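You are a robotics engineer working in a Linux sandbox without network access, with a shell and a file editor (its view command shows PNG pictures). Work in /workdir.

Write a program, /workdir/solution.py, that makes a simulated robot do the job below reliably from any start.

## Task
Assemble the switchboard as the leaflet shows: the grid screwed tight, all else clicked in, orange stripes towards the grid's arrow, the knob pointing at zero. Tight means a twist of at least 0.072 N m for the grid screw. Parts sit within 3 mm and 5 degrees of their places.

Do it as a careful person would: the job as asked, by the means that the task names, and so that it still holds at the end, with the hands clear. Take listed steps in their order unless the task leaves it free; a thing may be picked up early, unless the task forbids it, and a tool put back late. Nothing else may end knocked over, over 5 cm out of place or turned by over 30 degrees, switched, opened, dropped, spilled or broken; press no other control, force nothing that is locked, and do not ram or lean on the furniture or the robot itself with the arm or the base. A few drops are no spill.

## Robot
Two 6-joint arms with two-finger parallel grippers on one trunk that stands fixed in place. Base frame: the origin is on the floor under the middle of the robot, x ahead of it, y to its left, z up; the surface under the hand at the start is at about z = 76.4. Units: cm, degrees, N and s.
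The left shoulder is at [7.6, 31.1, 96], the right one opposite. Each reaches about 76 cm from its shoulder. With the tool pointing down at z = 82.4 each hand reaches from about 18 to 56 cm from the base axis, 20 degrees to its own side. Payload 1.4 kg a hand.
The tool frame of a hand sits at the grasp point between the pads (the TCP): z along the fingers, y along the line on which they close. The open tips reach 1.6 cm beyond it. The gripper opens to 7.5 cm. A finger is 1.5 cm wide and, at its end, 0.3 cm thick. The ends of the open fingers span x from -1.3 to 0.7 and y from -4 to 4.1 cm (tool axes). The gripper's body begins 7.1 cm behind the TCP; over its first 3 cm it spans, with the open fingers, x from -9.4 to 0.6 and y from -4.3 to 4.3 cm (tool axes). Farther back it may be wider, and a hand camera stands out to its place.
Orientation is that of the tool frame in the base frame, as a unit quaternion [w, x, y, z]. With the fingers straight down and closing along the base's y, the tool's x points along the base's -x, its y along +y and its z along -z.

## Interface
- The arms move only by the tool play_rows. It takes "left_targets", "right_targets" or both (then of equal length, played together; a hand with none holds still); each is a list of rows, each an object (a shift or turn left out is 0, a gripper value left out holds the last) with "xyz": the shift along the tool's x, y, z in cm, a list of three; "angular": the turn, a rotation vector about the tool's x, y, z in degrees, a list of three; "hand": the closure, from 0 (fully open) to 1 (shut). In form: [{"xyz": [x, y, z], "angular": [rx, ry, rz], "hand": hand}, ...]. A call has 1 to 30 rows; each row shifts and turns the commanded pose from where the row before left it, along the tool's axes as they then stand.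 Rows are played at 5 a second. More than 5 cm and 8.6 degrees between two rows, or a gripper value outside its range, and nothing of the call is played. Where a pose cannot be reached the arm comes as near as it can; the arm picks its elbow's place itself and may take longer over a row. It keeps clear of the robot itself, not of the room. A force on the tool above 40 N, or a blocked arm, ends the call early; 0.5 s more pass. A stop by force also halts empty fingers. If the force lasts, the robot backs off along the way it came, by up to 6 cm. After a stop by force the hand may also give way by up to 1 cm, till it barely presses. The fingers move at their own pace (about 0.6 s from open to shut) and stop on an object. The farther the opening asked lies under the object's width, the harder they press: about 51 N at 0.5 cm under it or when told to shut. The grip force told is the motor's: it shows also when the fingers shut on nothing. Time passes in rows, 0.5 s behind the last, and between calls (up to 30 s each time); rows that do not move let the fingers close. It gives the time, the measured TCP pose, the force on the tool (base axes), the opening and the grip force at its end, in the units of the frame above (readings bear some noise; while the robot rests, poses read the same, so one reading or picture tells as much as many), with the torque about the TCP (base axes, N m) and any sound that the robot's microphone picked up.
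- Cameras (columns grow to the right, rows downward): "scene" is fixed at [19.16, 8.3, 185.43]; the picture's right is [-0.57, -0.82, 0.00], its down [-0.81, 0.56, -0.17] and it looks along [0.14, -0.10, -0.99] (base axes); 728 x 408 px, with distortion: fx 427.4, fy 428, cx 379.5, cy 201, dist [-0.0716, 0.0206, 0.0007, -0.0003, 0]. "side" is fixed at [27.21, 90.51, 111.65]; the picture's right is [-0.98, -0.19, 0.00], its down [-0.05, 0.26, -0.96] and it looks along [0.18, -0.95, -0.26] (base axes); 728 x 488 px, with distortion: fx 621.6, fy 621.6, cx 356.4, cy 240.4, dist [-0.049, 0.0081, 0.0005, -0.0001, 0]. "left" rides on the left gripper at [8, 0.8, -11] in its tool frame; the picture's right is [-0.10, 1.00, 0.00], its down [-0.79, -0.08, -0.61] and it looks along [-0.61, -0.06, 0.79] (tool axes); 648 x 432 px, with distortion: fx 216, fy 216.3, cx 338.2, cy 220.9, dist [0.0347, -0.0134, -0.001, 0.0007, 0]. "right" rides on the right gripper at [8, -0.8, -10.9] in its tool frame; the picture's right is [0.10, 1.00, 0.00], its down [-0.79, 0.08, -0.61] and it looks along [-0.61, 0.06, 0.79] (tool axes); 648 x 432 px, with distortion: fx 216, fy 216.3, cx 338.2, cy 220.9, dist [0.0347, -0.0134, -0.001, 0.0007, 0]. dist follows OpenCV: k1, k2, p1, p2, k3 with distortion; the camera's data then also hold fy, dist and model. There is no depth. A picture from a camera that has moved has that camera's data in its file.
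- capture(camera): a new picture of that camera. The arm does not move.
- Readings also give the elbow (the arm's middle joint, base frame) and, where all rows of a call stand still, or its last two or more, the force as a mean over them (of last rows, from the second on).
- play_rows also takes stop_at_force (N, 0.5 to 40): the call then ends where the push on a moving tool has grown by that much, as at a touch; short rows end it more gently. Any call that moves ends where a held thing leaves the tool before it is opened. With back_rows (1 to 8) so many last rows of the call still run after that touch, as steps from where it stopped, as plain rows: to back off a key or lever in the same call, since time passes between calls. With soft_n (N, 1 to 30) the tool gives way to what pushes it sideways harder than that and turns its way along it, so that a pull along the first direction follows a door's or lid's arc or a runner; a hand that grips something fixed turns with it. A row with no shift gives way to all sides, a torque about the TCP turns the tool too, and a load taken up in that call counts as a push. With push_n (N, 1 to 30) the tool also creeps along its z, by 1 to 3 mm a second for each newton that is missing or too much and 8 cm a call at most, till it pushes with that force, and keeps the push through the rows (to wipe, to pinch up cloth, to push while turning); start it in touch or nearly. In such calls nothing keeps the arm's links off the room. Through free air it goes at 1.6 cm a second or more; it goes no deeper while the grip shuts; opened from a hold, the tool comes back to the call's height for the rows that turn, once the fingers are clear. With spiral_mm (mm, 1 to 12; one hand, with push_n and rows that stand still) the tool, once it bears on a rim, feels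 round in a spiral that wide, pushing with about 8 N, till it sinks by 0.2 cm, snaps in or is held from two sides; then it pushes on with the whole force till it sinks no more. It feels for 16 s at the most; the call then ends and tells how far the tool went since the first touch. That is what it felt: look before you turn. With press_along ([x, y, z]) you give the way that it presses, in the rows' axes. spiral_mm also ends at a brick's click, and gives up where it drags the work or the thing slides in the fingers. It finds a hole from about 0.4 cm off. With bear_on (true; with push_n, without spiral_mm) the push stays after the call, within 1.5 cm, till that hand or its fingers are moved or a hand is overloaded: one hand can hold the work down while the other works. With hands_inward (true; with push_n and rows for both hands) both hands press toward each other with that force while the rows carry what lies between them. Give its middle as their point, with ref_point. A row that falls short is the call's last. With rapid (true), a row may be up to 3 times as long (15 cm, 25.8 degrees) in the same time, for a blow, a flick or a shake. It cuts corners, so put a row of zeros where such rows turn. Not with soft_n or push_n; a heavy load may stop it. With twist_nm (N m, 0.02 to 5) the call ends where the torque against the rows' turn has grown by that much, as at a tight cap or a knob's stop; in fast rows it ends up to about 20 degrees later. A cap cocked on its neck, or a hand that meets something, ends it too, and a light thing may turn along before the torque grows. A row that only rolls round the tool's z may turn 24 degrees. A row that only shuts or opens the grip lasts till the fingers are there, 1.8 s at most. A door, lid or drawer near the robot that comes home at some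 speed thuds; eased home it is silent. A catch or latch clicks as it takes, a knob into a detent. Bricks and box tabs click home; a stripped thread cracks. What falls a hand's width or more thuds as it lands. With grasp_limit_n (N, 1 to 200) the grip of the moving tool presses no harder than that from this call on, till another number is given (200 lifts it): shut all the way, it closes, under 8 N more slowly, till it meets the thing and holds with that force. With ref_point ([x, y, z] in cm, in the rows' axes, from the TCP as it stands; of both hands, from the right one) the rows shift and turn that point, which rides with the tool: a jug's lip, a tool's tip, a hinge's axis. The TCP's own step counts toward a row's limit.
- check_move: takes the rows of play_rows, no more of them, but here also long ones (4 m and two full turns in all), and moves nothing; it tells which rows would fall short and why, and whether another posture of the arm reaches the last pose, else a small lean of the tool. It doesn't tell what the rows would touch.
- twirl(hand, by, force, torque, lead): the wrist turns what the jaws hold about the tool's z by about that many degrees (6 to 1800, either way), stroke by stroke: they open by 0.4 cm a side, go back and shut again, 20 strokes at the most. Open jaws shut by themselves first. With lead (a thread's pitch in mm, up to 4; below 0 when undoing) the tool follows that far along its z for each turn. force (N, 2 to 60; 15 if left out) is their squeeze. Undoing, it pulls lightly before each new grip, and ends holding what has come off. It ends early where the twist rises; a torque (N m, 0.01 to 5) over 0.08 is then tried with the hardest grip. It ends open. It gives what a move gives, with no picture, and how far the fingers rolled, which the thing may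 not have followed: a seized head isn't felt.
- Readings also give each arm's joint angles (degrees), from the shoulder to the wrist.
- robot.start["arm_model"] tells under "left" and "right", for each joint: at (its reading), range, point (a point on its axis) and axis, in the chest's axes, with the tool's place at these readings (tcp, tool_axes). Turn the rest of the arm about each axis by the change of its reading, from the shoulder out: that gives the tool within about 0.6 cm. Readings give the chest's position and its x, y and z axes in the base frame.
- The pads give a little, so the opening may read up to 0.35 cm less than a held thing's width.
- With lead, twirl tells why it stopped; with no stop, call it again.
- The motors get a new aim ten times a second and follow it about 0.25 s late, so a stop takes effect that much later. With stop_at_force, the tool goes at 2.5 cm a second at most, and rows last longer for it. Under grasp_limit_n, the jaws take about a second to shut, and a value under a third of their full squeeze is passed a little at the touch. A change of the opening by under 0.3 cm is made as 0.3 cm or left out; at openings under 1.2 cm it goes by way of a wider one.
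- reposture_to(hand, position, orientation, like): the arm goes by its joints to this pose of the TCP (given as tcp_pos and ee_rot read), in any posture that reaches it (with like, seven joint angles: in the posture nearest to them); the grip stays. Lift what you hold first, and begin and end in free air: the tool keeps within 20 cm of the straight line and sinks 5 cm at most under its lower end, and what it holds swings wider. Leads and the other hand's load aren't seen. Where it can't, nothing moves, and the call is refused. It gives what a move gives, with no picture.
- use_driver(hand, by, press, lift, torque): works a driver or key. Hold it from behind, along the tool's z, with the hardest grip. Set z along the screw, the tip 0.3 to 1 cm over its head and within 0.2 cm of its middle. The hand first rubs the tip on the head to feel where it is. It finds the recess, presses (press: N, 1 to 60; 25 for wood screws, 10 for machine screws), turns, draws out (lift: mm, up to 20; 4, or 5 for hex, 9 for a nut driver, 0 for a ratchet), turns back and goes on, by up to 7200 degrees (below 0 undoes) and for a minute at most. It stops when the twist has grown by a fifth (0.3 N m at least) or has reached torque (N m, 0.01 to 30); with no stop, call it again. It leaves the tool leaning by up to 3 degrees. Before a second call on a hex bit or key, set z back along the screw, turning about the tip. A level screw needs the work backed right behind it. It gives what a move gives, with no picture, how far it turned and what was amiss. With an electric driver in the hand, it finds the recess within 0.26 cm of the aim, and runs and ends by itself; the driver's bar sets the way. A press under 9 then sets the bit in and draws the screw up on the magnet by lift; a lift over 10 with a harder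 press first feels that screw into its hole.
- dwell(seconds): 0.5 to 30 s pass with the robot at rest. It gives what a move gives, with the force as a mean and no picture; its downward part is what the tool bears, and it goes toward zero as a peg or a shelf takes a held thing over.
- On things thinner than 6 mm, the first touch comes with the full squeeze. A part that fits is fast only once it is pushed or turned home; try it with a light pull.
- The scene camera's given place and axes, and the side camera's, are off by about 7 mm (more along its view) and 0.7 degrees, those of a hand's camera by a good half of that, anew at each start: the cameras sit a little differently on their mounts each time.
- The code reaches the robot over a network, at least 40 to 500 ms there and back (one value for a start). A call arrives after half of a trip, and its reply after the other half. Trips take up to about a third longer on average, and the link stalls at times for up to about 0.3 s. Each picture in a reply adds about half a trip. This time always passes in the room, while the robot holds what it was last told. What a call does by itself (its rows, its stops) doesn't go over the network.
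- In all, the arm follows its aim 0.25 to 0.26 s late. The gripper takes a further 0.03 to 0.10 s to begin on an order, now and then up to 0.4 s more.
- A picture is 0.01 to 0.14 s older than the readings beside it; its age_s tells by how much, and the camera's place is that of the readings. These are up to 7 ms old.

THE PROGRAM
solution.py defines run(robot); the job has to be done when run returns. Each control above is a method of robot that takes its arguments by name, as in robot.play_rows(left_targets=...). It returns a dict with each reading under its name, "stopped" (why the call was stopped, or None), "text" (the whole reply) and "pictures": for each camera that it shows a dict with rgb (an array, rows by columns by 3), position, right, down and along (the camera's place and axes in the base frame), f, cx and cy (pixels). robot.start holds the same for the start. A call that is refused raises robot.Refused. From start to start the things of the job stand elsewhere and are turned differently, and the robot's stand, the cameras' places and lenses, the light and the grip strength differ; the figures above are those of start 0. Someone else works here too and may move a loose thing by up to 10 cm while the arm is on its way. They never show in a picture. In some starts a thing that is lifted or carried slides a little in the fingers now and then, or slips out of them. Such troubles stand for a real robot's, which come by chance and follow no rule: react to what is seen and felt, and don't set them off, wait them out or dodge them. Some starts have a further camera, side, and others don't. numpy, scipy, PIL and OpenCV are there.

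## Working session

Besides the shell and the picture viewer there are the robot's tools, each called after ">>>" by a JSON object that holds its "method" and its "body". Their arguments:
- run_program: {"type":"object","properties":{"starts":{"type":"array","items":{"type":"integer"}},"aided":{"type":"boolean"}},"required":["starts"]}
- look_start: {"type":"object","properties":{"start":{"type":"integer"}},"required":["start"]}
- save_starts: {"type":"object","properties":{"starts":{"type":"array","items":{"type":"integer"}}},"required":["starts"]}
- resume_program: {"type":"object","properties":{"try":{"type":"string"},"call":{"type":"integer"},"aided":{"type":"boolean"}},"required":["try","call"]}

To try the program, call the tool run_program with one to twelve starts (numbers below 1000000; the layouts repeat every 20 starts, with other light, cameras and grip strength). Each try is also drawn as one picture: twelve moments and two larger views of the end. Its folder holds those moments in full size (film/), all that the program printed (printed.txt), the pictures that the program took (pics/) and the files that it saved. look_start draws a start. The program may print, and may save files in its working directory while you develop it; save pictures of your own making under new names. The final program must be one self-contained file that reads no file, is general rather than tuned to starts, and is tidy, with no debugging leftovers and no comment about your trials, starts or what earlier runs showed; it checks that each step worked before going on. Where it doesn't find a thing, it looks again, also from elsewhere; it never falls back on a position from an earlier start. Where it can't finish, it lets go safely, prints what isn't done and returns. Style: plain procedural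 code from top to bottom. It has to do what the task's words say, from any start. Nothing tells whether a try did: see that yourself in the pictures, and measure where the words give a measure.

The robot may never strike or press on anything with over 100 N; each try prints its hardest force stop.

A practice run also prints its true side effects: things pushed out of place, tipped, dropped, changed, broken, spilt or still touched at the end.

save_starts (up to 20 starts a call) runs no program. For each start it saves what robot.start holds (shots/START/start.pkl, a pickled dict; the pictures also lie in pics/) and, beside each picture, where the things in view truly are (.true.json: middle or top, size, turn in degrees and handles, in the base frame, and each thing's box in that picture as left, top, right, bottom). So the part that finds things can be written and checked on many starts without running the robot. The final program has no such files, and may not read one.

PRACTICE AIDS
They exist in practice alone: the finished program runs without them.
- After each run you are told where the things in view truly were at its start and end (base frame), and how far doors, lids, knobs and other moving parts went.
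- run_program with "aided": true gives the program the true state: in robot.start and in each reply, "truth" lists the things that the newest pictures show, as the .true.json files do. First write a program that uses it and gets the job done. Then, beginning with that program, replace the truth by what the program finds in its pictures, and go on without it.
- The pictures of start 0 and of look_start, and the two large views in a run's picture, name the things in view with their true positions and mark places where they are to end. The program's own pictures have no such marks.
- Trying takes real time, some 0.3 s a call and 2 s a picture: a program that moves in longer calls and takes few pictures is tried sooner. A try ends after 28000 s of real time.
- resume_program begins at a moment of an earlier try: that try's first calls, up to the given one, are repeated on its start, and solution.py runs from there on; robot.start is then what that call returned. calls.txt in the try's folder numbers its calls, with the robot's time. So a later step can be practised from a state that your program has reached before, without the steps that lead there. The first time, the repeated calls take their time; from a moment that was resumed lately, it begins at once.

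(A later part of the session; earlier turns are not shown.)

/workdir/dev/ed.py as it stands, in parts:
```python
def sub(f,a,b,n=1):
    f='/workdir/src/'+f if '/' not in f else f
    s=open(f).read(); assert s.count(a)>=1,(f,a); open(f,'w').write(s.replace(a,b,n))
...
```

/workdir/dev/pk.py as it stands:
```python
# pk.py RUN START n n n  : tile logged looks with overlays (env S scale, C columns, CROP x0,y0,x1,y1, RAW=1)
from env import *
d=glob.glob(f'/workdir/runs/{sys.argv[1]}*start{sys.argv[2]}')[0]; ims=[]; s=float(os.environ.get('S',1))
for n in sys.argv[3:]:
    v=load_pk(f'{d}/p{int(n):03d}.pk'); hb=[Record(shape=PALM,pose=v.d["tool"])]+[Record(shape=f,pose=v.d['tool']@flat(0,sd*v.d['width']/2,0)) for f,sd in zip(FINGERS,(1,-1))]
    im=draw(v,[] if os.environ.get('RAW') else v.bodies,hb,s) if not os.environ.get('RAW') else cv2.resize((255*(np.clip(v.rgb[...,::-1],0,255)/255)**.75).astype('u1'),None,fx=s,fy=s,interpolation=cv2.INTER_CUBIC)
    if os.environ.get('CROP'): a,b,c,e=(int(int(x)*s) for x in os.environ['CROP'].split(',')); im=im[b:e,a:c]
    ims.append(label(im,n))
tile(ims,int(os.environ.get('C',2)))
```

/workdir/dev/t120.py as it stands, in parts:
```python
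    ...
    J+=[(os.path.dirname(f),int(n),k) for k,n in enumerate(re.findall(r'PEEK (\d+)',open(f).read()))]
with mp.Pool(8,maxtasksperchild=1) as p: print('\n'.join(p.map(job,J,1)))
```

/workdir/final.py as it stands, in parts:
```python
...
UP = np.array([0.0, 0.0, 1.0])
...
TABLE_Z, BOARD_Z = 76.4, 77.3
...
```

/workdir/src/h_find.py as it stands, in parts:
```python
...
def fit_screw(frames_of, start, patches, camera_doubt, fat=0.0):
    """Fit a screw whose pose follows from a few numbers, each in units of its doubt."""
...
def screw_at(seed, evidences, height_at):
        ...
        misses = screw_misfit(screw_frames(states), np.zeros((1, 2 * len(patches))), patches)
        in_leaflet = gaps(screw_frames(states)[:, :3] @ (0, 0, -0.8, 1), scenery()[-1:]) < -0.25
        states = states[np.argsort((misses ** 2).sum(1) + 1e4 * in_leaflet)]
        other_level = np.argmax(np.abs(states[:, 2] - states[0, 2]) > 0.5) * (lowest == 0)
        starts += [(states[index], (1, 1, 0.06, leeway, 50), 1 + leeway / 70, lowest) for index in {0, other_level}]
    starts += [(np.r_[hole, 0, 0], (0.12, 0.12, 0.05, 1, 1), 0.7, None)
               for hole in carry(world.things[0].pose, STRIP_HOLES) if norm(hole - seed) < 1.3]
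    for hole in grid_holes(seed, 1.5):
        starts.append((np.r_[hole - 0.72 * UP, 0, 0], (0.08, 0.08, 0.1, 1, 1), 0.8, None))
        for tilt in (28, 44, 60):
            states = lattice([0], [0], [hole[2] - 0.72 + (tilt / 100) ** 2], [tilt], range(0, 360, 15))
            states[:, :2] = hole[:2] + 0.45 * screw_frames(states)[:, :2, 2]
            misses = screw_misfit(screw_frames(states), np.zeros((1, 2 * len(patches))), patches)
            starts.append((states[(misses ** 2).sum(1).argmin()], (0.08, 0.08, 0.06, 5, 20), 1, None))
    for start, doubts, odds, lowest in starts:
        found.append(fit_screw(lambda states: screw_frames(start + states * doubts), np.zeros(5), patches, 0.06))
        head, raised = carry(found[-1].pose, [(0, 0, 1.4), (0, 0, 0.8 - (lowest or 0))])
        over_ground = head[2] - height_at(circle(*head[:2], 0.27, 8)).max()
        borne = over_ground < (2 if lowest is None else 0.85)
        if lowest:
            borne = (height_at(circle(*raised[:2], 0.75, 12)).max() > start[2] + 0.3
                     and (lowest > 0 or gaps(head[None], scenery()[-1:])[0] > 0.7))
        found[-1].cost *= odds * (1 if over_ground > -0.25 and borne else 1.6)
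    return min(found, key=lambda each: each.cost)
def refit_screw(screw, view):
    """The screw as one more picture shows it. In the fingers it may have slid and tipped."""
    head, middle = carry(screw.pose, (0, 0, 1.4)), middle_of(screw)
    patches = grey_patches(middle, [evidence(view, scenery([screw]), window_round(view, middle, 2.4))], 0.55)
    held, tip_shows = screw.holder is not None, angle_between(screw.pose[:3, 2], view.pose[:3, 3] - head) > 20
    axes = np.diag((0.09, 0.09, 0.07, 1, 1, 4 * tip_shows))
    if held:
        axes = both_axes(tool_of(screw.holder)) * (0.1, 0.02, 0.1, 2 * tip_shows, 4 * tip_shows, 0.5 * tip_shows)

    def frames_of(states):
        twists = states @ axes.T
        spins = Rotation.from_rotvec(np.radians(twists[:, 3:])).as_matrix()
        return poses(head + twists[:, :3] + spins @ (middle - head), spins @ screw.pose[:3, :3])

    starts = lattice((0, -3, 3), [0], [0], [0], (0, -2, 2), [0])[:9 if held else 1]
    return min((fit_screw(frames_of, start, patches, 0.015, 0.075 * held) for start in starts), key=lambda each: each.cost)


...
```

```bash
cd /workdir/dev; cat > /tmp/e.py <<'EOF'
from ed import *
sub('h_find.py','''        starts.append((np.r_[hole - 0.72 * UP, 0, 0], (0.08, 0.08, 0.1, 1, 1), 0.8, None))''','''        starts.append((np.r_[hole - 0.72 * UP, 0, 0], (0.02, 0.02, 0.02, 0.2, 1), 0.9, None))''')
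sub('h_find.py','(0.08, 0.08, 0.06, 5, 20), 1, None))','(0.03, 0.03, 0.01, 3, 20), 1, None))')
sub('h_find.py','''np.zeros(5), patches, 0.06))''','''np.zeros(5), patches, 0.06, fat))''')
sub('h_find.py','''    for start, doubts, odds, lowest in starts:
''','''    fat = 0.075 * (seed[2] > BOARD_Z + 3)
    for start, doubts, odds, lowest in starts:
''')
sub('h_find.py','''    return min((fit_screw(frames_of, start, patches, 0.015, 0.075 * held) for start in starts), key=lambda each: each.cost)''','''    fat = 0.075 * (held or middle[2] > BOARD_Z + 3)
    return min((fit_screw(frames_of, start, patches, 0.015, fat) for start in starts), key=lambda each: each.cost)''')
EOF
PYTHONPATH=. python3 /tmp/e.py; sed -i 's/mp.Pool(8/mp.Pool(2/' t120.py; python3 t120.py | sed -E 's/ +/ /g' | cut -c9-; S=3 C=4 CROP=270,150,400,280 python3 pk.py 046 121 64 65 66 67
```

```text
121 p65 true [-0.08 0.02 0.5 ] 0 | False [0.98 1.43 0.67] 178 sh 0.35 tot 34 cov 168 2nd 8 up 658 other 382 1.2s
121 p67 true [-0.03 0.07 0.5 ] 0 | False [ 0.01 0.01 -0.02] 0 sh 0.11 tot -181 cov 318 2nd 0 up 760 other 879 1.6s
123 p59 true [0.06 0. 0.5 ] 0 | True [-0.01 0. 0.01] 0 sh 0.85 tot 905 cov 368 2nd 433 up 472 other 575 1.4s
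123 p61 true [ 0.04 -0. 0.5 ] 0 | True [ 0.01 -0. 0. ] 0 sh 0.84 tot 1138 cov 475 2nd 469 up 577 other 643 1.5s
125 p54 true [-0.04 0. 0.5 ] 0 | True [-0.01 0.02 0.01] 0 sh 0.84 tot 1188 cov 474 2nd 440 up 704 other 806 1.5s
125 p56 true [ 0.04 -0. 0.5 ] 0 | True [-0.02 0.02 0. ] 0 sh 0.85 tot 865 cov 371 2nd 420 up 344 other 418 1.4s
126 p72 true [ -0.06 -15.6 0.5 ] 0 | False [0.96 1.44 0.71] 178 sh 0.44 tot 157 cov 242 2nd 56 up 996 other 811 1.3s
126 p74 true [-0.06 -0. 0.5 ] 0 | True [ 0.02 -0.01 0. ] 0 sh 0.85 tot 1396 cov 586 2nd 687 up 846 other 987 1.9s
128 p78 true [0. 0. 0.5] 0 | True [ 0.02 -0.01 0.01] 0 sh 0.82 tot 1108 cov 456 2nd 440 up 625 other 719 1.4s
128 p80 true [0. 0. 0.5] 0 | True [ 0.01 -0.02 0. ] 0 sh 0.86 tot 1179 cov 488 2nd 449 up 496 other 573 1.7s
129 p54 true [0. 0. 0.5] 0 | True [0.01 0.01 0.01] 0 sh 0.80 tot 1137 cov 477 2nd 412 up 756 other 865 1.5s
129 p56 true [-0.1 0. 0.5] 0 | True [ 0.01 -0.01 0.01] 0 sh 0.84 tot 1213 cov 477 2nd 436 up 820 other 944 1.6s
130 p64 true [0. 0. 0.5] 0 | True [0.01 0.02 0.01] 0 sh 0.78 tot 787 cov 323 2nd 316 up 599 other 670 1.2s
130 p66 true [-0.1 0. 0.5] 0 | True [-0. 0.01 0. ] 0 sh 0.83 tot 1211 cov 500 2nd 468 up 714 other 832 1.5s
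131 p55 true [ 0. -0.1 0.5] 0 | True [-0.01 0.02 -0. ] 0 sh 0.85 tot 1151 cov 501 2nd 404 up 604 other 719 1.5s
131 p57 true [-0.1 0. 0.5] 0 | True [ 0. 0.01 -0. ] 0 sh 0.83 tot 849 cov 370 2nd 410 up 445 other 532 1.3s
132 p65 true [-0.04 0. 0.5 ] 0 | True [-0.02 0.01 -0. ] 0 sh 0.83 tot 800 cov 354 2nd 395 up 419 other 489 1.3s
132 p67 true [ 0.04 -0. 0.5 ] 0 | True [-0.01 0.01 0. ] 0 sh 0.85 tot 1381 cov 567 2nd 673 up 722 other 845 1.7s
135 p116 true [-10.9 19.9 -2.9] 78 | False [1.15 1.46 0.62] 178 sh 0.42 tot 199 cov 364 2nd 42 up 2085 other 1014 1.5s
135 p118 true [22.1 3.6 -2.9] 78 | False [0.54 3.08 1.14] 179 sh 0.21 tot -175 cov 641 2nd 0 up 0 other 1387 1.4s
136 p75 true [-0.09 0.02 0.5 ] 0 | True [-0.02 0.01 0.01] 0 sh 0.84 tot 875 cov 361 2nd 419 up 522 other 614 1.2s
136 p77 true [ 0.19 -0.12 0.4 ] 34 | True [ 0.15 -0.21 0.1 ] 42 sh 0.61 tot 813 cov 639 2nd 339 up 1362 other 1150 1.5s
139 p56 true [-0.24 -0.39 0.6 ] 67 | True [-0.15 -0.36 -0.02] 71 sh 0.65 tot 673 cov 498 2nd 224 up 1481 other 867 1.1s
139 p58 true [ 0.03 -0.01 0.5 ] 0 | True [ 0.02 -0. 0.01] 0 sh 0.86 tot 1345 cov 561 2nd 650 up 703 other 809 1.6s
141 p64 true [-0.04 0. 0.5 ] 0 | True [0.01 0. 0. ] 0 sh 0.84 tot 921 cov 365 2nd 452 up 439 other 507 1.2s
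141 p66 true [-0.45 -0.81 0.7 ] 3 | True [-0.19 -0.75 0.75] 170 sh 0.70 tot 1125 cov 718 2nd 423 up 1464 other 759 1.7s
143 p68 true [-0.04 0. 0.5 ] 0 | True [-0.01 -0.01 -0. ] 0 sh 0.84 tot 1081 cov 467 2nd 409 up 475 other 606 1.3s
143 p70 true [-0.07 0.5 0.6 ] 66 | True [-0.06 0.37 0.01] 68 sh 0.63 tot 1072 cov 822 2nd 528 up 2885 other 2230 1.7s
145 p49 true [-0.09 -0.05 0.5 ] 0 | True [-0.02 0.01 0. ] 0 sh 0.84 tot 1108 cov 491 2nd 370 up 822 other 1034 1.4s
145 p51 true [ 0.08 -0.05 0.5 ] 0 | True [-0.03 -0.01 0. ] 0 sh 0.84 tot 1375 cov 591 2nd 652 up 872 other 1058 1.8s
146 p94 true [0. 0. 0.5] 0 | True [0.03 0.03 0.01] 0 sh 0.84 tot 1430 cov 576 2nd 712 up 957 other 1071 1.8s
146 p96 true [ 0. 15.6 0.5] 0 | False [-0.53 -0.88 0.6 ] 177 sh 0.24 tot -60 cov 383 2nd 0 up 1198 other 918 1.2s
148 p69 true [0.04 0. 0.5 ] 0 | True [-0.01 -0.02 0.01] 0 sh 0.78 tot 1012 cov 451 2nd 315 up 650 other 734 1.4s
148 p71 true [-0.14 -0.2 0.5 ] 25 | True [-0.15 -0.2 0.06] 29 sh 0.78 tot 1411 cov 698 2nd 550 up 1307 other 1271 1.5s
149 p60 true [0. 0. 0.5] 0 | True [-0.02 0.02 0. ] 0 sh 0.73 tot 897 cov 446 2nd 369 up 804 other 901 1.4s
149 p62 true [ 0.1 -0. 0.5] 0 | True [-0.01 0.01 0.01] 0 sh 0.85 tot 912 cov 356 2nd 419 up 420 other 488 1.2s
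150 p63 true [0.04 0. 0.5 ] 0 | True [-0.02 0. 0. ] 0 sh 0.82 tot 761 cov 326 2nd 311 up 485 other 580 1.2s
150 p65 true [ 1.66 10.97 -2.5 ] 78 | False [ 0.01 0.02 -0.03] 0 sh 0.15 tot -219 cov 455 2nd -107 up 1324 other 1460 1.6s
151 p56 true [ 0.1 -0. 0.5] 0 | True [ 0.02 -0.01 0. ] 0 sh 0.84 tot 1168 cov 499 2nd 418 up 538 other 595 1.5s
151 p58 true [-0.1 -0. 0.5] 0 | True [ 0.03 -0.01 0.01] 0 sh 0.85 tot 1116 cov 466 2nd 453 up 680 other 806 1.4s
152 p54 true [0. 0. 0.5] 0 | True [-0.02 0. 0. ] 0 sh 0.84 tot 905 cov 369 2nd 434 up 474 other 567 1.2s
152 p56 true [-0.1 0. 0.5] 0 | True [0. 0. 0.01] 0 sh 0.85 tot 1452 cov 577 2nd 724 up 862 other 994 1.8s
155 p117 true [ 0. -15.6 0.5] 0 | False [0.92 1.37 0.61] 179 sh 0.36 tot 98 cov 303 2nd 39 up 1297 other 763 1.0s
155 p119 true [0. 0. 0.5] 0 | True [-0.02 -0.02 0.01] 0 sh 0.79 tot 839 cov 317 2nd 392 up 566 other 606 1.0s
159 p65 true [ 0.1 -15.6 0.5] 0 | False [0.96 1.43 0.72] 177 sh 0.42 tot 139 cov 242 2nd 50 up 1562 other 851 1.2s
159 p67 true [ 0.1 -0. 0.5] 0 | True [0.02 0.01 0.01] 0 sh 0.85 tot 1143 cov 471 2nd 447 up 557 other 651 1.3s
```

View /workdir/v/t.png

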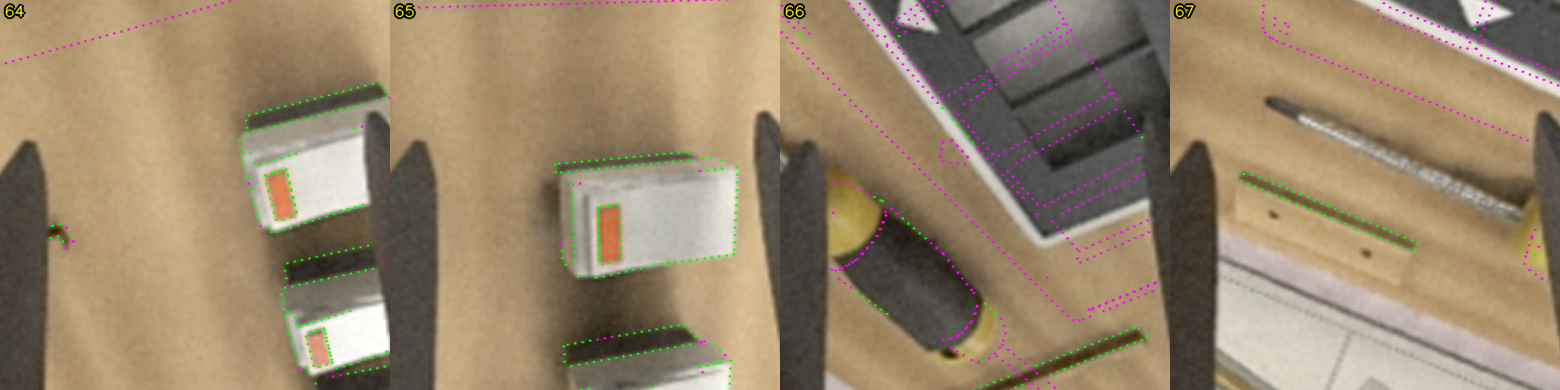

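```bash
cd /workdir; cat src/h_find.py
```

```text
# ---------------------------------------------------------------- telling from colours what lies where
# A tone is a paint as it looks on a top face (even index) or on a side face (odd index).

TO_TONE = np.array([[1 / 3, 1 / 3, 1 / 3], [1, -1, 0], [0, 1, -1]])
TONES = (COLOURS @ TO_TONE.T)[:, None] + [(0, 0, 0), (-0.42, 0.07, 0.08)]
TONE_LEEWAYS = np.hypot(LEEWAYS[:, None], [(0, 0, 0), (0.045, 0.2, 0.25)])
TONES[PAINT["steel"]], TONE_LEEWAYS[PAINT["steel"]] = TONES[PAINT["steel"], 0] + (0, 0.02, 0.02), LEEWAYS[PAINT["steel"]]
TONES, TONE_LEEWAYS = TONES.reshape(-1, 3).astype(np.float32), TONE_LEEWAYS.reshape(-1, 3).astype(np.float32)
STEEL = 2 * PAINT["steel"]


def tone_of(paint, normal):
    return 2 * paint + (normal[..., 2] < 0.55)


def spots_of(rows, columns):
    return np.stack(np.meshgrid(columns, rows), -1).reshape(-1, 2)


def balance(view):
    """Take out the camera's colour cast and the uneven light, by what the board and the cloth look like."""
    rows, columns = (np.arange(4, size, 9) for size in view.rgb.shape[:2])
    paint = cast(view.robot + scenery(), view.pose[:3, 3], sight_lines(view, spots_of(rows, columns)))[2]
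    off = (np.log(view.rgb[np.ix_(rows, columns)].reshape(-1, 3) + 6) - COLOURS[paint]) @ TO_TONE.T
    grounds = [some for some in (paint == PAINT["wood"], paint == PAINT["cloth"]) if some.sum() > 40]
    if not grounds:
        return
    usual = np.mean([np.median(off[some], axis=0) for some in grounds], axis=0)
    plain = np.any(grounds, axis=0) & (np.abs(off - usual) < (0.8, 0.08, 0.1)).all(1)
    sums = cv2.GaussianBlur(np.c_[plain * (off - usual)[:, 0], plain].reshape(len(rows), -1, 2), (0, 0), 4.5)
    light = cv2.resize(sums[..., 0] / (sums[..., 1] + 0.02), view.rgb.shape[1::-1])[..., None]
    view.rgb = np.maximum((view.rgb + 6) * np.exp(-light - inv(TO_TONE) @ usual) - 6, 0).astype(np.float32)


def long_runs(mask, length):
    """The part of a mask that holds straight runs of this length."""
    mask, runs = cv2.dilate(np.uint8(mask), np.ones((2, 2), np.uint8)), np.zeros(mask.shape, np.uint8)
    for angle in np.radians(range(0, 180, 6)):
        line, (x, y) = np.zeros((length, length), np.uint8), np.rint(length // 2 * np.r_[np.cos(angle), np.sin(angle)])
        cv2.line(line, (int(length // 2 - x), int(length // 2 - y)), (int(length // 2 + x), int(length // 2 + y)), 1)
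        runs |= cv2.dilate(cv2.erode(mask, line, borderValue=0), line[::-1, ::-1])
    return cv2.dilate(runs, np.ones((5, 5), np.uint8)) > 0


def steel_evidence(light, red, green, surfaces, in_box, plain):
    """How much each pixel looks like a screw: grey against wood and cloth, a bright spot against the dark grid,
    and elsewhere as the plain evidence says."""
    near = np.ones((5, 5), np.uint8)
    ground, cloth, dark = (cv2.erode(np.uint8(np.isin(surfaces, [PAINT[name] for name in names])), near) > 0
                           for names in (("wood", "cloth"), ("cloth",), ("black", "brass", "hole")))
    pink = red - 0.31 * green
    bare = np.float32(cloth & (pink > 0.07) & (pink < 0.17))
    sums = cv2.GaussianBlur(np.dstack([bare * (pink - 0.096), bare]), (0, 0), 7)
    pink -= cloth * np.maximum(sums[..., 0] / (sums[..., 1] + 0.02), 0)
    grey = np.clip((0.052 - pink) / 0.022, -2, 2) - cloth * np.clip((green - 0.1) / 0.02, 0, 4)
    spot = cv2.morphologyEx(cv2.morphologyEx(light, cv2.MORPH_CLOSE, near), cv2.MORPH_TOPHAT, np.ones((21, 21), np.uint8))
    shine = np.clip(np.minimum((spot - 0.27) / 0.08, grey + 1.5), -2, 2)
    steel = np.select([ground, dark & in_box], [grey, shine], np.minimum(0.5 * plain, 0.4))
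    return np.minimum(steel, (light - 3.5) / 0.1)


def evidence(view, bodies, window=None, stride=1, tones=range(len(TONES))):
    """For each tone and pixel: how much better the tone explains the pixel than the bodies known to be there."""
    size, bodies = np.array(view.rgb.shape[1::-1]), view.robot + bodies
    low, high = (np.zeros(2, int), size) if window is None else np.clip(np.rint(window).astype(int), 0, size)
    columns, rows = (np.arange(min(a, c - 2), max(b, min(a, c - 2) + 2), stride) for a, b, c in zip(low, high, size))
    rays = sight_lines(view, spots_of(rows, columns))
    rgb = cv2.GaussianBlur(view.rgb, (0, 0), 0.5 * stride)[np.ix_(rows, columns)] + 6
    light, red, green = np.moveaxis(np.log(rgb) @ TO_TONE.T.astype(np.float32), -1, 0)
    depth, which, paint, normal = (each.reshape(light.shape + each.shape[1:]) for each in cast(bodies, view.pose[:3, 3], rays))
    grain = (1.2 * np.exp(-light)) ** 2

    def likeness(tone):
        (level, reddish, greenish), (hue, brighter, darker) = TONES[tone], TONE_LEEWAYS[tone]
        return np.exp(-0.5 * (((light - level) / np.where(light > level, brighter, darker)) ** 2
                              + ((red - reddish) ** 2 + 0.6 * (green - greenish) ** 2) / (hue ** 2 + grain)))

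    known, near = tone_of(paint, normal), np.ones((1 + 2 * (2 // stride),) * 2, np.uint8)
    expected = 0.15 * np.float32(cv2.morphologyEx(np.uint8(paint), cv2.MORPH_GRADIENT, np.ones((3, 3), np.uint8)) > 0)
    for tone in np.unique(known):
        alike = likeness(tone)
        if tone == 2 * PAINT["cloth"]:
            alike = np.maximum(alike, 0.6 * likeness(2 * PAINT["leaf"]))
        expected = np.maximum(expected, alike * cv2.dilate(np.uint8(known == tone), near))
    free = cv2.dilate(np.uint8(np.isin(paint, (PAINT["other"], PAINT["paper"])) | (which < len(view.robot))), near) == 0
    gains = np.zeros((len(TONES),) + light.shape, np.float32)
    for tone in tones:
        gains[tone] = free * np.log((likeness(tone) + 0.08) / (expected + 0.08))
    kinds = np.array([getattr(body, "kind", "") for body in bodies])[which]
    steel = steel_evidence(light, red, green, paint, np.isin(kinds, ("box", "grid")), gains[STEEL])
    free &= cv2.dilate(np.uint8(kinds == "driver"), np.ones((25 // stride,) * 2, np.uint8)) == 0
    gains[STEEL:STEEL + 2] = free * steel * (~long_runs(steel > 0.5, 41) if stride == 1 else 1)
    return Record(view=view, low=np.array([columns[0], rows[0]]), stride=stride, gains=gains,
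                  depth=np.float32(depth), rays=rays.reshape(light.shape + (3,)))


def window_round(view, point, radius):
    corners = project(view, point + radius * lattice((-1, 1), (-1, 1), (-0.7, 0.7)))
    return np.array([corners.min(0) - 3, corners.max(0) + 3])


def spread_directions(count):
    height, angle = np.linspace(-1, 1, 2 * count + 1)[1::2], np.arange(count) * np.pi * (3 - np.sqrt(5))
    return np.c_[np.sqrt(1 - height ** 2)[:, None] * np.c_[np.cos(angle), np.sin(angle)], height]


DIRECTIONS = spread_directions(120)


def skin_of(shape, count=700):
    """Points spread over a solid's surface, with their normals, areas and paints, and from where each one shows."""
    if hasattr(shape, "skin"):
        return shape.skin
    hulls, found = [ConvexHull(part.corners) for part in shape.pieces], []
    cell = sum(hull.area for hull in hulls) / count
    for part, hull in zip(shape.pieces, hulls):
        triangles = hull.points[hull.simplices]
        areas = np.cumsum(norm(np.cross(triangles[:, 1] - triangles[:, 0], triangles[:, 2] - triangles[:, 0]), axis=1)) / 2
        index = np.arange(max(30, int(areas[-1] / cell)))
        at = np.searchsorted(areas, (index + 0.5) / len(index) * areas[-1])
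        shares = (index[:, None] * (0.754878, 0.569840) + 0.5) % 1
        shares = np.where(shares.sum(1, keepdims=True) > 1, 1 - shares, shares)
        points = triangles[at, 0] + np.einsum("nk,nkj->nj", shares, triangles[at, 1:] - triangles[at, :1])
        found.append(np.c_[points, hull.equations[at, :3], np.full((len(at), 2), (areas[-1] / len(at), part.paint))])
    found, body = np.vstack(found), [Record(shape=shape, pose=np.eye(4))]
    outside = found[:, :3] + 0.015 * found[:, 3:6]
    shows = np.array([cast(body, 100 * way, outside - 100 * way)[0] > 1 for way in DIRECTIONS])
    keep = np.random.default_rng(0).permutation(np.flatnonzero(shows.any(0)))
    found = found[keep].astype(np.float32)
    shape.skin = Record(point=found[:, :3], normal=found[:, 3:6], area=found[:, 6], paint=found[:, 7].astype(int),
                        shows=shows[:, keep] | (DIRECTIONS @ found[:, 3:6].T < 0.1))
    return shape.skin


def support(shape, frames, evidences, share=1.0):
    """For each pose of the solid: the evidence summed over the pixels that it would cover, and how many they are."""
    skin = skin_of(shape)
    some = slice(int(len(skin.point) * share))
    total, covered = np.zeros(len(frames)), np.zeros(len(frames))
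    tone = 2 * skin.paint[some] + (frames[:, 2, :3].astype(np.float32) @ skin.normal[some].T < 0.55)
    for each in evidences:
        to_camera = (inv(each.view.pose) @ frames).astype(np.float32)
        local = np.swapaxes(to_camera[:, :3, :3] @ skin.point[some].T + to_camera[:, :3, 3:], 1, 2)
        eye = -np.einsum("nij,ni->nj", to_camera[:, :3, :3], to_camera[:, :3, 3])
        facing = np.maximum(eye @ skin.normal[some].T - (skin.normal * skin.point).sum(1)[some], 0)
        depth = np.maximum(local[..., 2], 2)
        column, row = np.moveaxis(np.rint((pixels(each.view, local) - each.low) / each.stride).astype(int), -1, 0)
        height, width = each.depth.shape
        inside = (column >= 0) & (column < width) & (row >= 0) & (row < height) & (depth > 2)
        at = np.where(inside, row * width + column, 0)
        shows = skin.shows[((eye - shape.middle) @ DIRECTIONS.T).argmax(1), some]
        area = (inside & shows & (depth < each.depth.ravel()[at] + 0.4)) * facing * skin.area[some] / depth ** 3
        area *= each.view.focal.prod() / share
        total += (area * each.gains.ravel()[tone * (height * width) + at]).sum(1)
        covered += area.sum(1)
    return total, covered


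# How each kind can lie: the turns from upright about its own x and y.
SIDES, ENDS, OVER = [(90, 0, 0), (-90, 0, 0)], [(0, 90, 0), (0, -90, 0)], [(180, 0, 0)]
RESTS = {kind: [turn(vector) for vector in [(0, 0, 0)] + others] for kinds, others in (
    (("box", "grid", "plate", "driver"), []),
    (("rocker", "indicator", "fuse", "socket", "regulator"), SIDES + OVER + ENDS),
    (("knob",), SIDES[:1] + OVER)) for kind in kinds}

# A large part that has fallen may be propped up by another.
PROPPED = [turn(sign * np.array(vector)) for vector in ((11, 0, 0), (23, 0, 0), (0, 14, 0), (0, 30, 0)) for sign in (1, -1)]


def relief(bodies, centre, radius, cell, spread=1):
    """A function that tells how high the bodies reach at places round the centre, within so many cells."""
    steps, eye = np.arange(-radius, radius, cell), np.r_[centre[:2], 5000.0]
    depth = cast(bodies, eye, lattice(steps, steps, [TABLE_Z - eye[2]]))[0]
    heights = cv2.dilate((eye[2] + (TABLE_Z - eye[2]) * depth).reshape(len(steps), -1), np.ones((spread, spread)))

    def height_at(places):
        index = np.clip(np.rint((places[..., :2] - centre[:2] + radius) / cell).astype(int), 0, len(steps) - 1)
        return heights[index[..., 0], index[..., 1]]

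    return height_at


def laid_down(shape, middles, axes, height_at):
    """Poses of the solid with its middle over these places, let down till it touches."""
    feet = np.vstack([shape.corners[::1 + len(shape.corners) // 40], skin_of(shape).point[:40]]) - shape.middle
    feet = feet @ np.swapaxes(axes, 1, 2)
    heights = (height_at(middles[:, None, :2] + feet[..., :2]) - feet[..., 2]).max(1)
    return poses(np.c_[middles[:, :2], heights] - axes @ shape.middle, axes)


def rough_poses(body, seed, evidences, height_at, rests):
    """Of many resting poses round the seed: the best with the first rest, and the best few with another rest or yaw."""
    shape, rests = body.shape, np.array(rests)
    steps = shape.radius * (np.linspace(-0.45, 0.45, 4) if shape.radius < 6 else np.linspace(-0.7, 0.7, 12))
    rest, yaw, x, y = lattice(range(len(rests)), range(0, 360, 15), steps, steps).T
    axes, skin = turns(2, yaw) @ rests[rest.astype(int)], skin_of(shape)
    bulk = np.average(skin.point, axis=0, weights=skin.area) - shape.middle
    frames = laid_down(shape, seed[:2] + np.c_[x, y] - (axes @ bulk)[:, :2], axes, height_at)
    total, best = support(shape, frames, evidences, 0.2)[0], []
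    for allowed in (rest == 0, True, True, True)[:2 + len(rests) // 2]:
        at = np.where(allowed, total, -np.inf).argmax()
        best.append(frames[at])
        total[(rest == rest[at]) & ((np.abs(wrap(yaw - yaw[at])) < 50) | (body.kind == "knob"))] = -np.inf
    return best


def polish(body, frame, evidences, height_at, doubts, rounds=6, count=120, share=0.5):
    """Move a resting pose till it has the most support. Returns it, its support and the pixels covered."""
    shape, random = body.shape, np.random.default_rng(0)
    mean, spread, middle = np.zeros(6), np.diag(doubts), carry(frame, shape.middle)
    for _ in range(rounds):
        twists = mean + np.vstack([np.zeros(6), random.normal(size=(count, 6)) @ spread.T])
        axes = Rotation.from_rotvec(np.radians(twists[:, 3:])).as_matrix() @ frame[:3, :3]
        frames = laid_down(shape, middle + twists[:, :3], axes, height_at)
        frames[:, 2, 3] += twists[:, 2]
        total, covered = support(shape, frames, evidences, share)
        tilt = np.abs(axes[:, 2] @ np.array(RESTS[body.kind])[:, 2].T).max(1)
        order = np.argsort(covered.mean() * (twists[:, 2] ** 2 + 1.5 * (1 - tilt)) - total)
        best = twists[order[:count // 8]]
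        mean, spread = best.mean(0), root_of(0.8 * np.cov(best.T) + 0.25 * spread @ spread.T)
    total, covered = support(shape, frames[order[:1]], evidences)
    return Record(kind=body.kind, shape=shape, pose=frames[order[0]], total=total[0], covered=covered[0])


def best_poses(body, seed, evidences, height_at, propped=False):
    """The best supported pose near the seed, and the upright one too if it is not far behind."""
    tilt = 0.3 if body.shape.radius > 6 and not propped else 6
    doubts = np.array([min(0.15 * body.shape.radius, 0.9)] * 2 + [0.1, tilt, tilt, 7])
    found = [polish(body, frame, evidences, height_at, doubts, 4, 64, 0.35)
             for frame in rough_poses(body, seed, evidences, height_at, PROPPED if propped else RESTS[body.kind])]
    best = max(found, key=lambda each: each.total)
    kept = [best] + found[:1] * int(best.pose[2, 2] < 0.9 and found[0].total > 0.7 * best.total)
    return [polish(body, each.pose, evidences, height_at, 0.5 * doubts) for each in kept if each.total > 0]


def seeds_of(wanted, evidences, count):
    """The places where the most of the wanted bodies' paints shows unexplained."""
    radius = np.mean([body.shape.radius for body in wanted])
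    paints = np.unique(np.concatenate([body.shape.paints for body in wanted]))
    cell, corner = min(0.4, radius / 4), np.array([5.0, -75.0])
    heap, seen = np.zeros((2, int(88 / cell), int(150 / cell)), np.float32)
    for each in evidences:
        gain = each.gains[np.r_[2 * paints, 2 * paints + 1]].max(0)
< truncated lines 247-286 >
..., 3), np.uint8)) > 0] = 0


def fit_outline(body, views, others, doubts):
    """Refine a body's pose from its edges in pictures whose cameras' poses are known. Returns the share found."""
    start, pivot, root, state = body.pose, middle_of(body), np.diag(doubts), np.zeros(6)
    marks = [(view, edge_points(view, [body], view.robot + others, 4)) for view in views]
    marks, found = [(view, each) for view, each in marks if len(each.body)], []
    for reach in (4, 3, 2) if marks else ():
        measured = []
        for view, each in marks:
            local, spots, across = place_marks(view, [body], each)
            measured.append(edge_responses(view, spots, across, each.step, reach)
                            + (mark_slopes(view, local, across, pivot) @ root,))
        state, _, found = best_move(*map(np.concatenate, zip(*measured)), state, reach / 3)
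        body.pose = nudged(start, root @ state, pivot)
    return np.sum(found) / (len(found) + 3)


def pose_doubts(body):
    propped = body.kind in ("grid", "plate") and body.pose[2, 2] < 0.999
    tilt = 0.3 if body.shape.radius > 6 and not propped else 7 if body.kind == "screw" else 3
    return np.array([0.2, 0.2, 0.3 if propped else 0.08, tilt, tilt, max(tilt, 12 / body.shape.radius)])


VARIANTS = dict(grid=(180,), rocker=(180,), socket=(90, 180, 270), regulator=(90, 180, 270), knob=range(8, 360, 8))


def turned_right(offer, evidences, others, height_at):
    """Of the poses that share the offer's outline, the one that its markings speak for."""
    views, variants = [each.view for each in evidences], []
    fit_outline(offer, views, others, pose_doubts(offer))
    frames, knob = [offer.pose], offer.kind == "knob"
    if knob:
        frames.append(nudged(offer.pose, np.r_[0, 0, 0, 180 * offer.pose[:3, 0]], middle_of(offer)))
    for frame, yaw in itertools.product(frames, (0, *VARIANTS.get(offer.kind, ()))):
        variant = Record(kind=offer.kind, shape=offer.shape, pose=frame @ flat(0, 0, 0, yaw))
        if offer.kind in ("rocker", "socket", "regulator"):
            variant = polish(offer, variant.pose, evidences, height_at, pose_doubts(offer) * (1.5, 1.5, 1, 1, 1, 1), 5, 80)
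            fit_outline(variant, views, others, pose_doubts(offer))
        variant.total, variant.covered = exact_support(variant, evidences)
        variants.append(variant)
    best = max(variants, key=lambda variant: variant.total + 4 * variant.pose[2, 2] * np.sqrt(offer.covered) * knob)
    best.share = fit_outline(best, views, others, pose_doubts(offer))
    return best


def screw_cover(middles, axes, sunk, eyes, rays, fat):
    """How much of each pixel the screws would cover. Against wood they look slimmer than against black."""
    distance, sight = norm(middles - eyes, axis=1, keepdims=True), unit(middles - eyes)
    across = unit(np.cross(sight, axes + 1e-4))
    along = np.cross(across, sight)
    a, b = (np.float32(way * distance) @ rays.T for way in (along, across))
    sine, cosine = (np.abs(np.float32(way * axes).sum(1, keepdims=True)) for way in (along, sight))
    outside = []
    for radius, middle, half in ((0.35, 0.54, 0.19), (0.14, sunk / 2, 0.74 - sunk / 2)):
        flatness = np.maximum(cosine, 0.3)
        past = np.maximum(np.abs(a - middle * sine) - half * sine + radius * (flatness - cosine), 0) / flatness
        reach = np.hypot(past, b) + 1e-6
        outside.append((reach - radius) * reach / (np.hypot(past / flatness, b) + 1e-6))
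    return 0.5 - 0.5 * np.tanh((np.minimum(*outside) - fat) * 175 / np.float32(distance))


def screw_frames(states):
    """Screws' poses about their middles, from the place, the height of the lowest point, the tilt and the yaw."""
    sine, cosine = np.abs(np.sin(np.radians(states[:, 3]))), np.cos(np.radians(states[:, 3]))
    rise = np.maximum(0.8 * cosine + 0.17 * sine, 0.4 * sine - np.minimum(0.4 * cosine, 0.8 * cosine))
    return poses(states[:, :3] + np.outer(rise, UP), turns(2, states[:, 4]) @ turns(1, states[:, 3]))


def grey_patches(point, evidences, leeway):
    """For each picture: the camera's pose, the sight lines that pass near the point unhindered,
    how steel-grey each looks, and the height at which it ends."""
    patches = []
    for each in evidences:
        rays, gain = unit(each.rays.reshape(-1, 3)), each.gains[STEEL].ravel()
        line, free = point - each.view.pose[:3, 3], (each.depth * norm(each.rays, axis=-1)).ravel()
        near = (norm(np.cross(rays, line), axis=1) < 1.7) & (gain != 0) & (free > norm(line) - leeway)
        ends = np.minimum(each.view.pose[2, 3] + np.minimum(free[near], 200) * rays[near, 2], BOARD_Z)
        patches.append((each.view.pose, np.float32(rays[near]), 0.5 + gain[near] / 4, np.float32(ends)))
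    return patches


def grid_holes(near, within):
    """The mouths of those screw holes of the seated grid that lie near a point."""
    holes = [carry(grid.pose, (0, y, 0.52)) for grid in things_of("grid") if grid.host is not None for y in (7.8, -7.8)]
    return [hole for hole in holes if norm((hole - near)[:2]) < within]


def sunk_length(frame):
    """How much of a screw's shank is hidden in a hole of the grid or the strip, for its pose about its middle."""
    tip = carry(frame, (0, 0, -0.8))
    for hole in grid_holes(tip, 0.6):
        return np.clip((hole[2] - tip[2]) / max(frame[2, 2], 0.5) - 0.15, 0, 1.2) * (tip[2] > hole[2] - 1.6)
    return 0.65 * (frame[2, 2] > 0.99 and frame[2, 3] < BOARD_Z + 1)


def screw_misfit(frames, shifts, patches, fat=0.0):
    """Cover less greyness, for screws' poses about their middles and two sideways shifts of each camera.
    A screw does not show where a sight line ends on something higher than its top."""
    sunk = sunk_length(frames[0])
    tops = np.float32(frames[:, 2, 3:] + 0.45 + 0.5 * np.abs(frames[:, 2, 2:3]))
    return np.hstack([screw_cover(frames[:, :3, 3], frames[:, :3, 2], sunk,
                                  camera[:3, 3] + shifts[:, 2 * k:2 * k + 2] @ camera[:3, :2].T, rays, fat)
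                      * np.clip(0.5 + 2.5 * (tops - ends), 0, 1) - grey
                      for k, (camera, rays, grey, ends) in enumerate(patches)])


def fit_screw(frames_of, start, patches, camera_doubt, fat=0.0):
    """Fit a screw whose pose follows from a few numbers, each in units of its doubt."""
    count, grey = len(start), np.concatenate([patch[2] for patch in patches])
    state = np.r_[start, np.zeros(2 * len(patches))]
    for _ in range(9):
        states = state + 0.02 * np.eye(len(state) + 1, len(state), -1)
        frames = frames_of(states[:, :count])
        miss = screw_misfit(frames, camera_doubt * states[:, count:], patches, fat) / 0.6
        slopes = (miss[1:] - miss[0]) / 0.02
        state = state - np.linalg.solve(slopes @ slopes.T + 1.5 * np.eye(len(state)), slopes @ miss[0] + state)
    shape, cover = SHAPES["screw"], 0.6 * miss[0] + grey
    totals = [4 * some.sum() for some in np.split(cover * (grey - 0.25), np.cumsum([len(patch[2]) for patch in patches]))]
    return Record(kind="screw", shape=shape, pose=frames[0] @ pose(-shape.middle), cost=miss[0] @ miss[0] + state @ state,
                  covered=cover.sum(), total=sum(totals), second=sorted(totals)[-2],
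                  share=cover @ grey / (cover @ cover + (1 - cover) @ np.maximum(2 * grey - 1, 0) + 3))


def screw_at(seed, evidences, height_at):
    """The screw that best fits the grey outlines near the seed: lying, on its head, leaning, or in a hole.
    At a step in the ground both levels are tried. A head in the step is unlikely, and so is an end in the air."""
    patches, steps, starts, found = grey_patches(seed, evidences, 1.2), np.linspace(-0.7, 0.7, 6), [], []
    for tilt, lowest, leeway in ((78, 0, 2), (180, 0, 2), (40, -0.6, 15), (115, 0.6, 15)):
        states = lattice(seed[0] + steps, seed[1] + steps, [0], [tilt], range(0, 360, 360 if tilt == 180 else 20))
        states[:, 2] = height_at(screw_frames(states) @ (0, 0, lowest, 1))
        misses = screw_misfit(screw_frames(states), np.zeros((1, 2 * len(patches))), patches)
        in_leaflet = gaps(screw_frames(states)[:, :3] @ (0, 0, -0.8, 1), scenery()[-1:]) < -0.25
        states = states[np.argsort((misses ** 2).sum(1) + 1e4 * in_leaflet)]
        other_level = np.argmax(np.abs(states[:, 2] - states[0, 2]) > 0.5) * (lowest == 0)
        starts += [(states[index], (1, 1, 0.06, leeway, 50), 1 + leeway / 70, lowest) for index in {0, other_level}]
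    starts += [(np.r_[hole, 0, 0], (0.12, 0.12, 0.05, 1, 1), 0.7, None)
               for hole in carry(world.things[0].pose, STRIP_HOLES) if norm(hole - seed) < 1.3]
    for hole in grid_holes(seed, 1.5):
        starts.append((np.r_[hole - 0.72 * UP, 0, 0], (0.02, 0.02, 0.02, 0.2, 1), 0.9, None))
        for tilt in (28, 44, 60):
            states = lattice([0], [0], [hole[2] - 0.72 + (tilt / 100) ** 2], [tilt], range(0, 360, 15))
            states[:, :2] = hole[:2] + 0.45 * screw_frames(states)[:, :2, 2]
            misses = screw_misfit(screw_frames(states), np.zeros((1, 2 * len(patches))), patches)
            starts.append((states[(misses ** 2).sum(1).argmin()], (0.03, 0.03, 0.01, 3, 20), 1, None))
    fat = 0.075 * (seed[2] > BOARD_Z + 3)
    for start, doubts, odds, lowest in starts:
        found.append(fit_screw(lambda states: screw_frames(start + states * doubts), np.zeros(5), patches, 0.06, fat))
        head, raised = carry(found[-1].pose, [(0, 0, 1.4), (0, 0, 0.8 - (lowest or 0))])
        over_ground = head[2] - height_at(circle(*head[:2], 0.27, 8)).max()
        borne = over_ground < (2 if lowest is None else 0.85)
        if lowest:
            borne = (height_at(circle(*raised[:2], 0.75, 12)).max() > start[2] + 0.3
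                     and (lowest > 0 or gaps(head[None], scenery()[-1:])[0] > 0.7))
        found[-1].cost *= odds * (1 if over_ground > -0.25 and borne else 1.6)
    return min(found, key=lambda each: each.cost)


def refit_screw(screw, view):
    """The screw as one more picture shows it. In the fingers it may have slid and tipped."""
    head, middle = carry(screw.pose, (0, 0, 1.4)), middle_of(screw)
    patches = grey_patches(middle, [evidence(view, scenery([screw]), window_round(view, middle, 2.4))], 0.55)
    held, tip_shows = screw.holder is not None, angle_between(screw.pose[:3, 2], view.pose[:3, 3] - head) > 20
    axes = np.diag((0.09, 0.09, 0.07, 1, 1, 4 * tip_shows))
    if held:
        axes = both_axes(tool_of(screw.holder)) * (0.1, 0.02, 0.1, 2 * tip_shows, 4 * tip_shows, 0.5 * tip_shows)

    def frames_of(states):
        twists = states @ axes.T
        spins = Rotation.from_rotvec(np.radians(twists[:, 3:])).as_matrix()
        return poses(head + twists[:, :3] + spins @ (middle - head), spins @ screw.pose[:3, :3])

    starts = lattice((0, -3, 3), [0], [0], [0], (0, -2, 2), [0])[:9 if held else 1]
    fat = 0.075 * (held or middle[2] > BOARD_Z + 3)
    return min((fit_screw(frames_of, start, patches, 0.015, fat) for start in starts), key=lambda each: each.cost)


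def convincing(offer):
    """A find has to have the colours and some of the outline, or nearly all of the outline, which glare leaves alone."""
    coloured = offer.total > 0.25 * offer.covered + 3 * np.sqrt(offer.covered) + 5
    return coloured and offer.share > (0.2 if offer.kind == "driver" else 0.35) or offer.share > 0.85 and offer.kind != "screw"


def offers_at(seed, wanted, evidences, bodies, hunches=()):
    """The best pose near the seed for each of the wanted kinds, from the pictures that show the most there.
    Hunches are bodies whose poses are tried as well."""
    probe = Record(shape=SHAPES["knob"], pose=pose(seed))
    near = [each for each in evidences if in_picture(each.view, carry(inv(each.view.pose), seed), -20)]
    near = sorted(near, key=lambda each: -np.count_nonzero(each.gains[STEEL].ravel()[covered_by(probe, each)[0]]))[:3]
    if not near:
        return []
    height_at = relief([body for body in bodies if body is not SHELF], seed,
                       2 + 1.8 * max(body.shape.radius for body in wanted), 0.2)
    if wanted[0].kind == "screw":
        if height_at(seed) > BOARD_Z + 3:
            seed = np.r_[seed[:2], BOARD_Z + 4]
        offer, drivers = screw_at(seed, near, height_at), [body for body in bodies if getattr(body, "kind", "") == "driver"]
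        line = seed - np.mean([each.view.pose[:3, 3] for each in near], axis=0)
        nearer = seed + (0.9, 0.9, 0) * line / line[2]
        if height_at(seed) < BOARD_Z - 0.5 < height_at(circle(*nearer[:2], 0.6, 8)).max():
            # Seen against the table, a screw on the board's edge seems farther off than it is.
            other = screw_at(nearer, near, height_at)
            offer = other if worth(other) > 1.15 * worth(offer) else offer
        return [offer] * int(convincing(offer) and offer.second > 15 and gaps(middle_of(offer)[None], drivers)[0] > 1)
    offers = [offer for body in {body.kind: body for body in wanted}.values()
              for offer in best_poses(body, seed, near, height_at) if offer.total > 0.2 * offer.covered]
    least = 0.5 * max((offer.total for offer in offers), default=0)
    offers = [offer for offer in offers if offer.total > least]
    offers += [Record(kind=body.kind, shape=body.shape, pose=body.pose, covered=exact_support(body, near)[1])
               for body in hunches]
    offers = [offer for offer in (turned_right(offer, near, bodies, height_at) for offer in offers) if convincing(offer)]
    if wanted[0].kind in ("grid", "plate") and not any(offer.share > 0.75 for offer in offers):
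        least = 1.2 * max(map(worth, offers), default=0)
        propped = [turned_right(offer, near, bodies, height_at) for offer in best_poses(wanted[0], seed, near, height_at, True)
                   if offer.total > 0.2 * offer.covered]
        offers += [offer for offer in propped if offer.share > 0.55 and worth(offer) > least and convincing(offer)]
    return offers


def search(wanted, evidences, bodies, seeds):
    """Where the wanted bodies lie, as pairs of a body and its find, shared out so as to have the most support."""
    sites = []
    for seed in seeds:
        for offer in offers_at(seed, wanted, evidences, bodies):
            same = [site for site in sites if norm(middle_of(site[0]) - middle_of(offer)) < max(0.75 * offer.shape.radius, 1)]
            same[0].append(offer) if same else sites.append([offer])
        if sum(max(offer.share for offer in site) > 0.7 for site in sites) >= len(wanted):
            break
    best = [[max((offer for offer in site if offer.kind == body.kind), key=worth, default=None) for site in sites]
            for body in wanted]
    table = np.array([[worth(offer) for offer in row] for row in best]).reshape(len(wanted), -1)
    return [(wanted[a], best[a][b]) for a, b in zip(*linear_sum_assignment(-table)) if best[a][b] is not None]


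def worth(offer):
    return 0 if offer is None else max(offer.total, 0.2 * offer.covered) * offer.share
```

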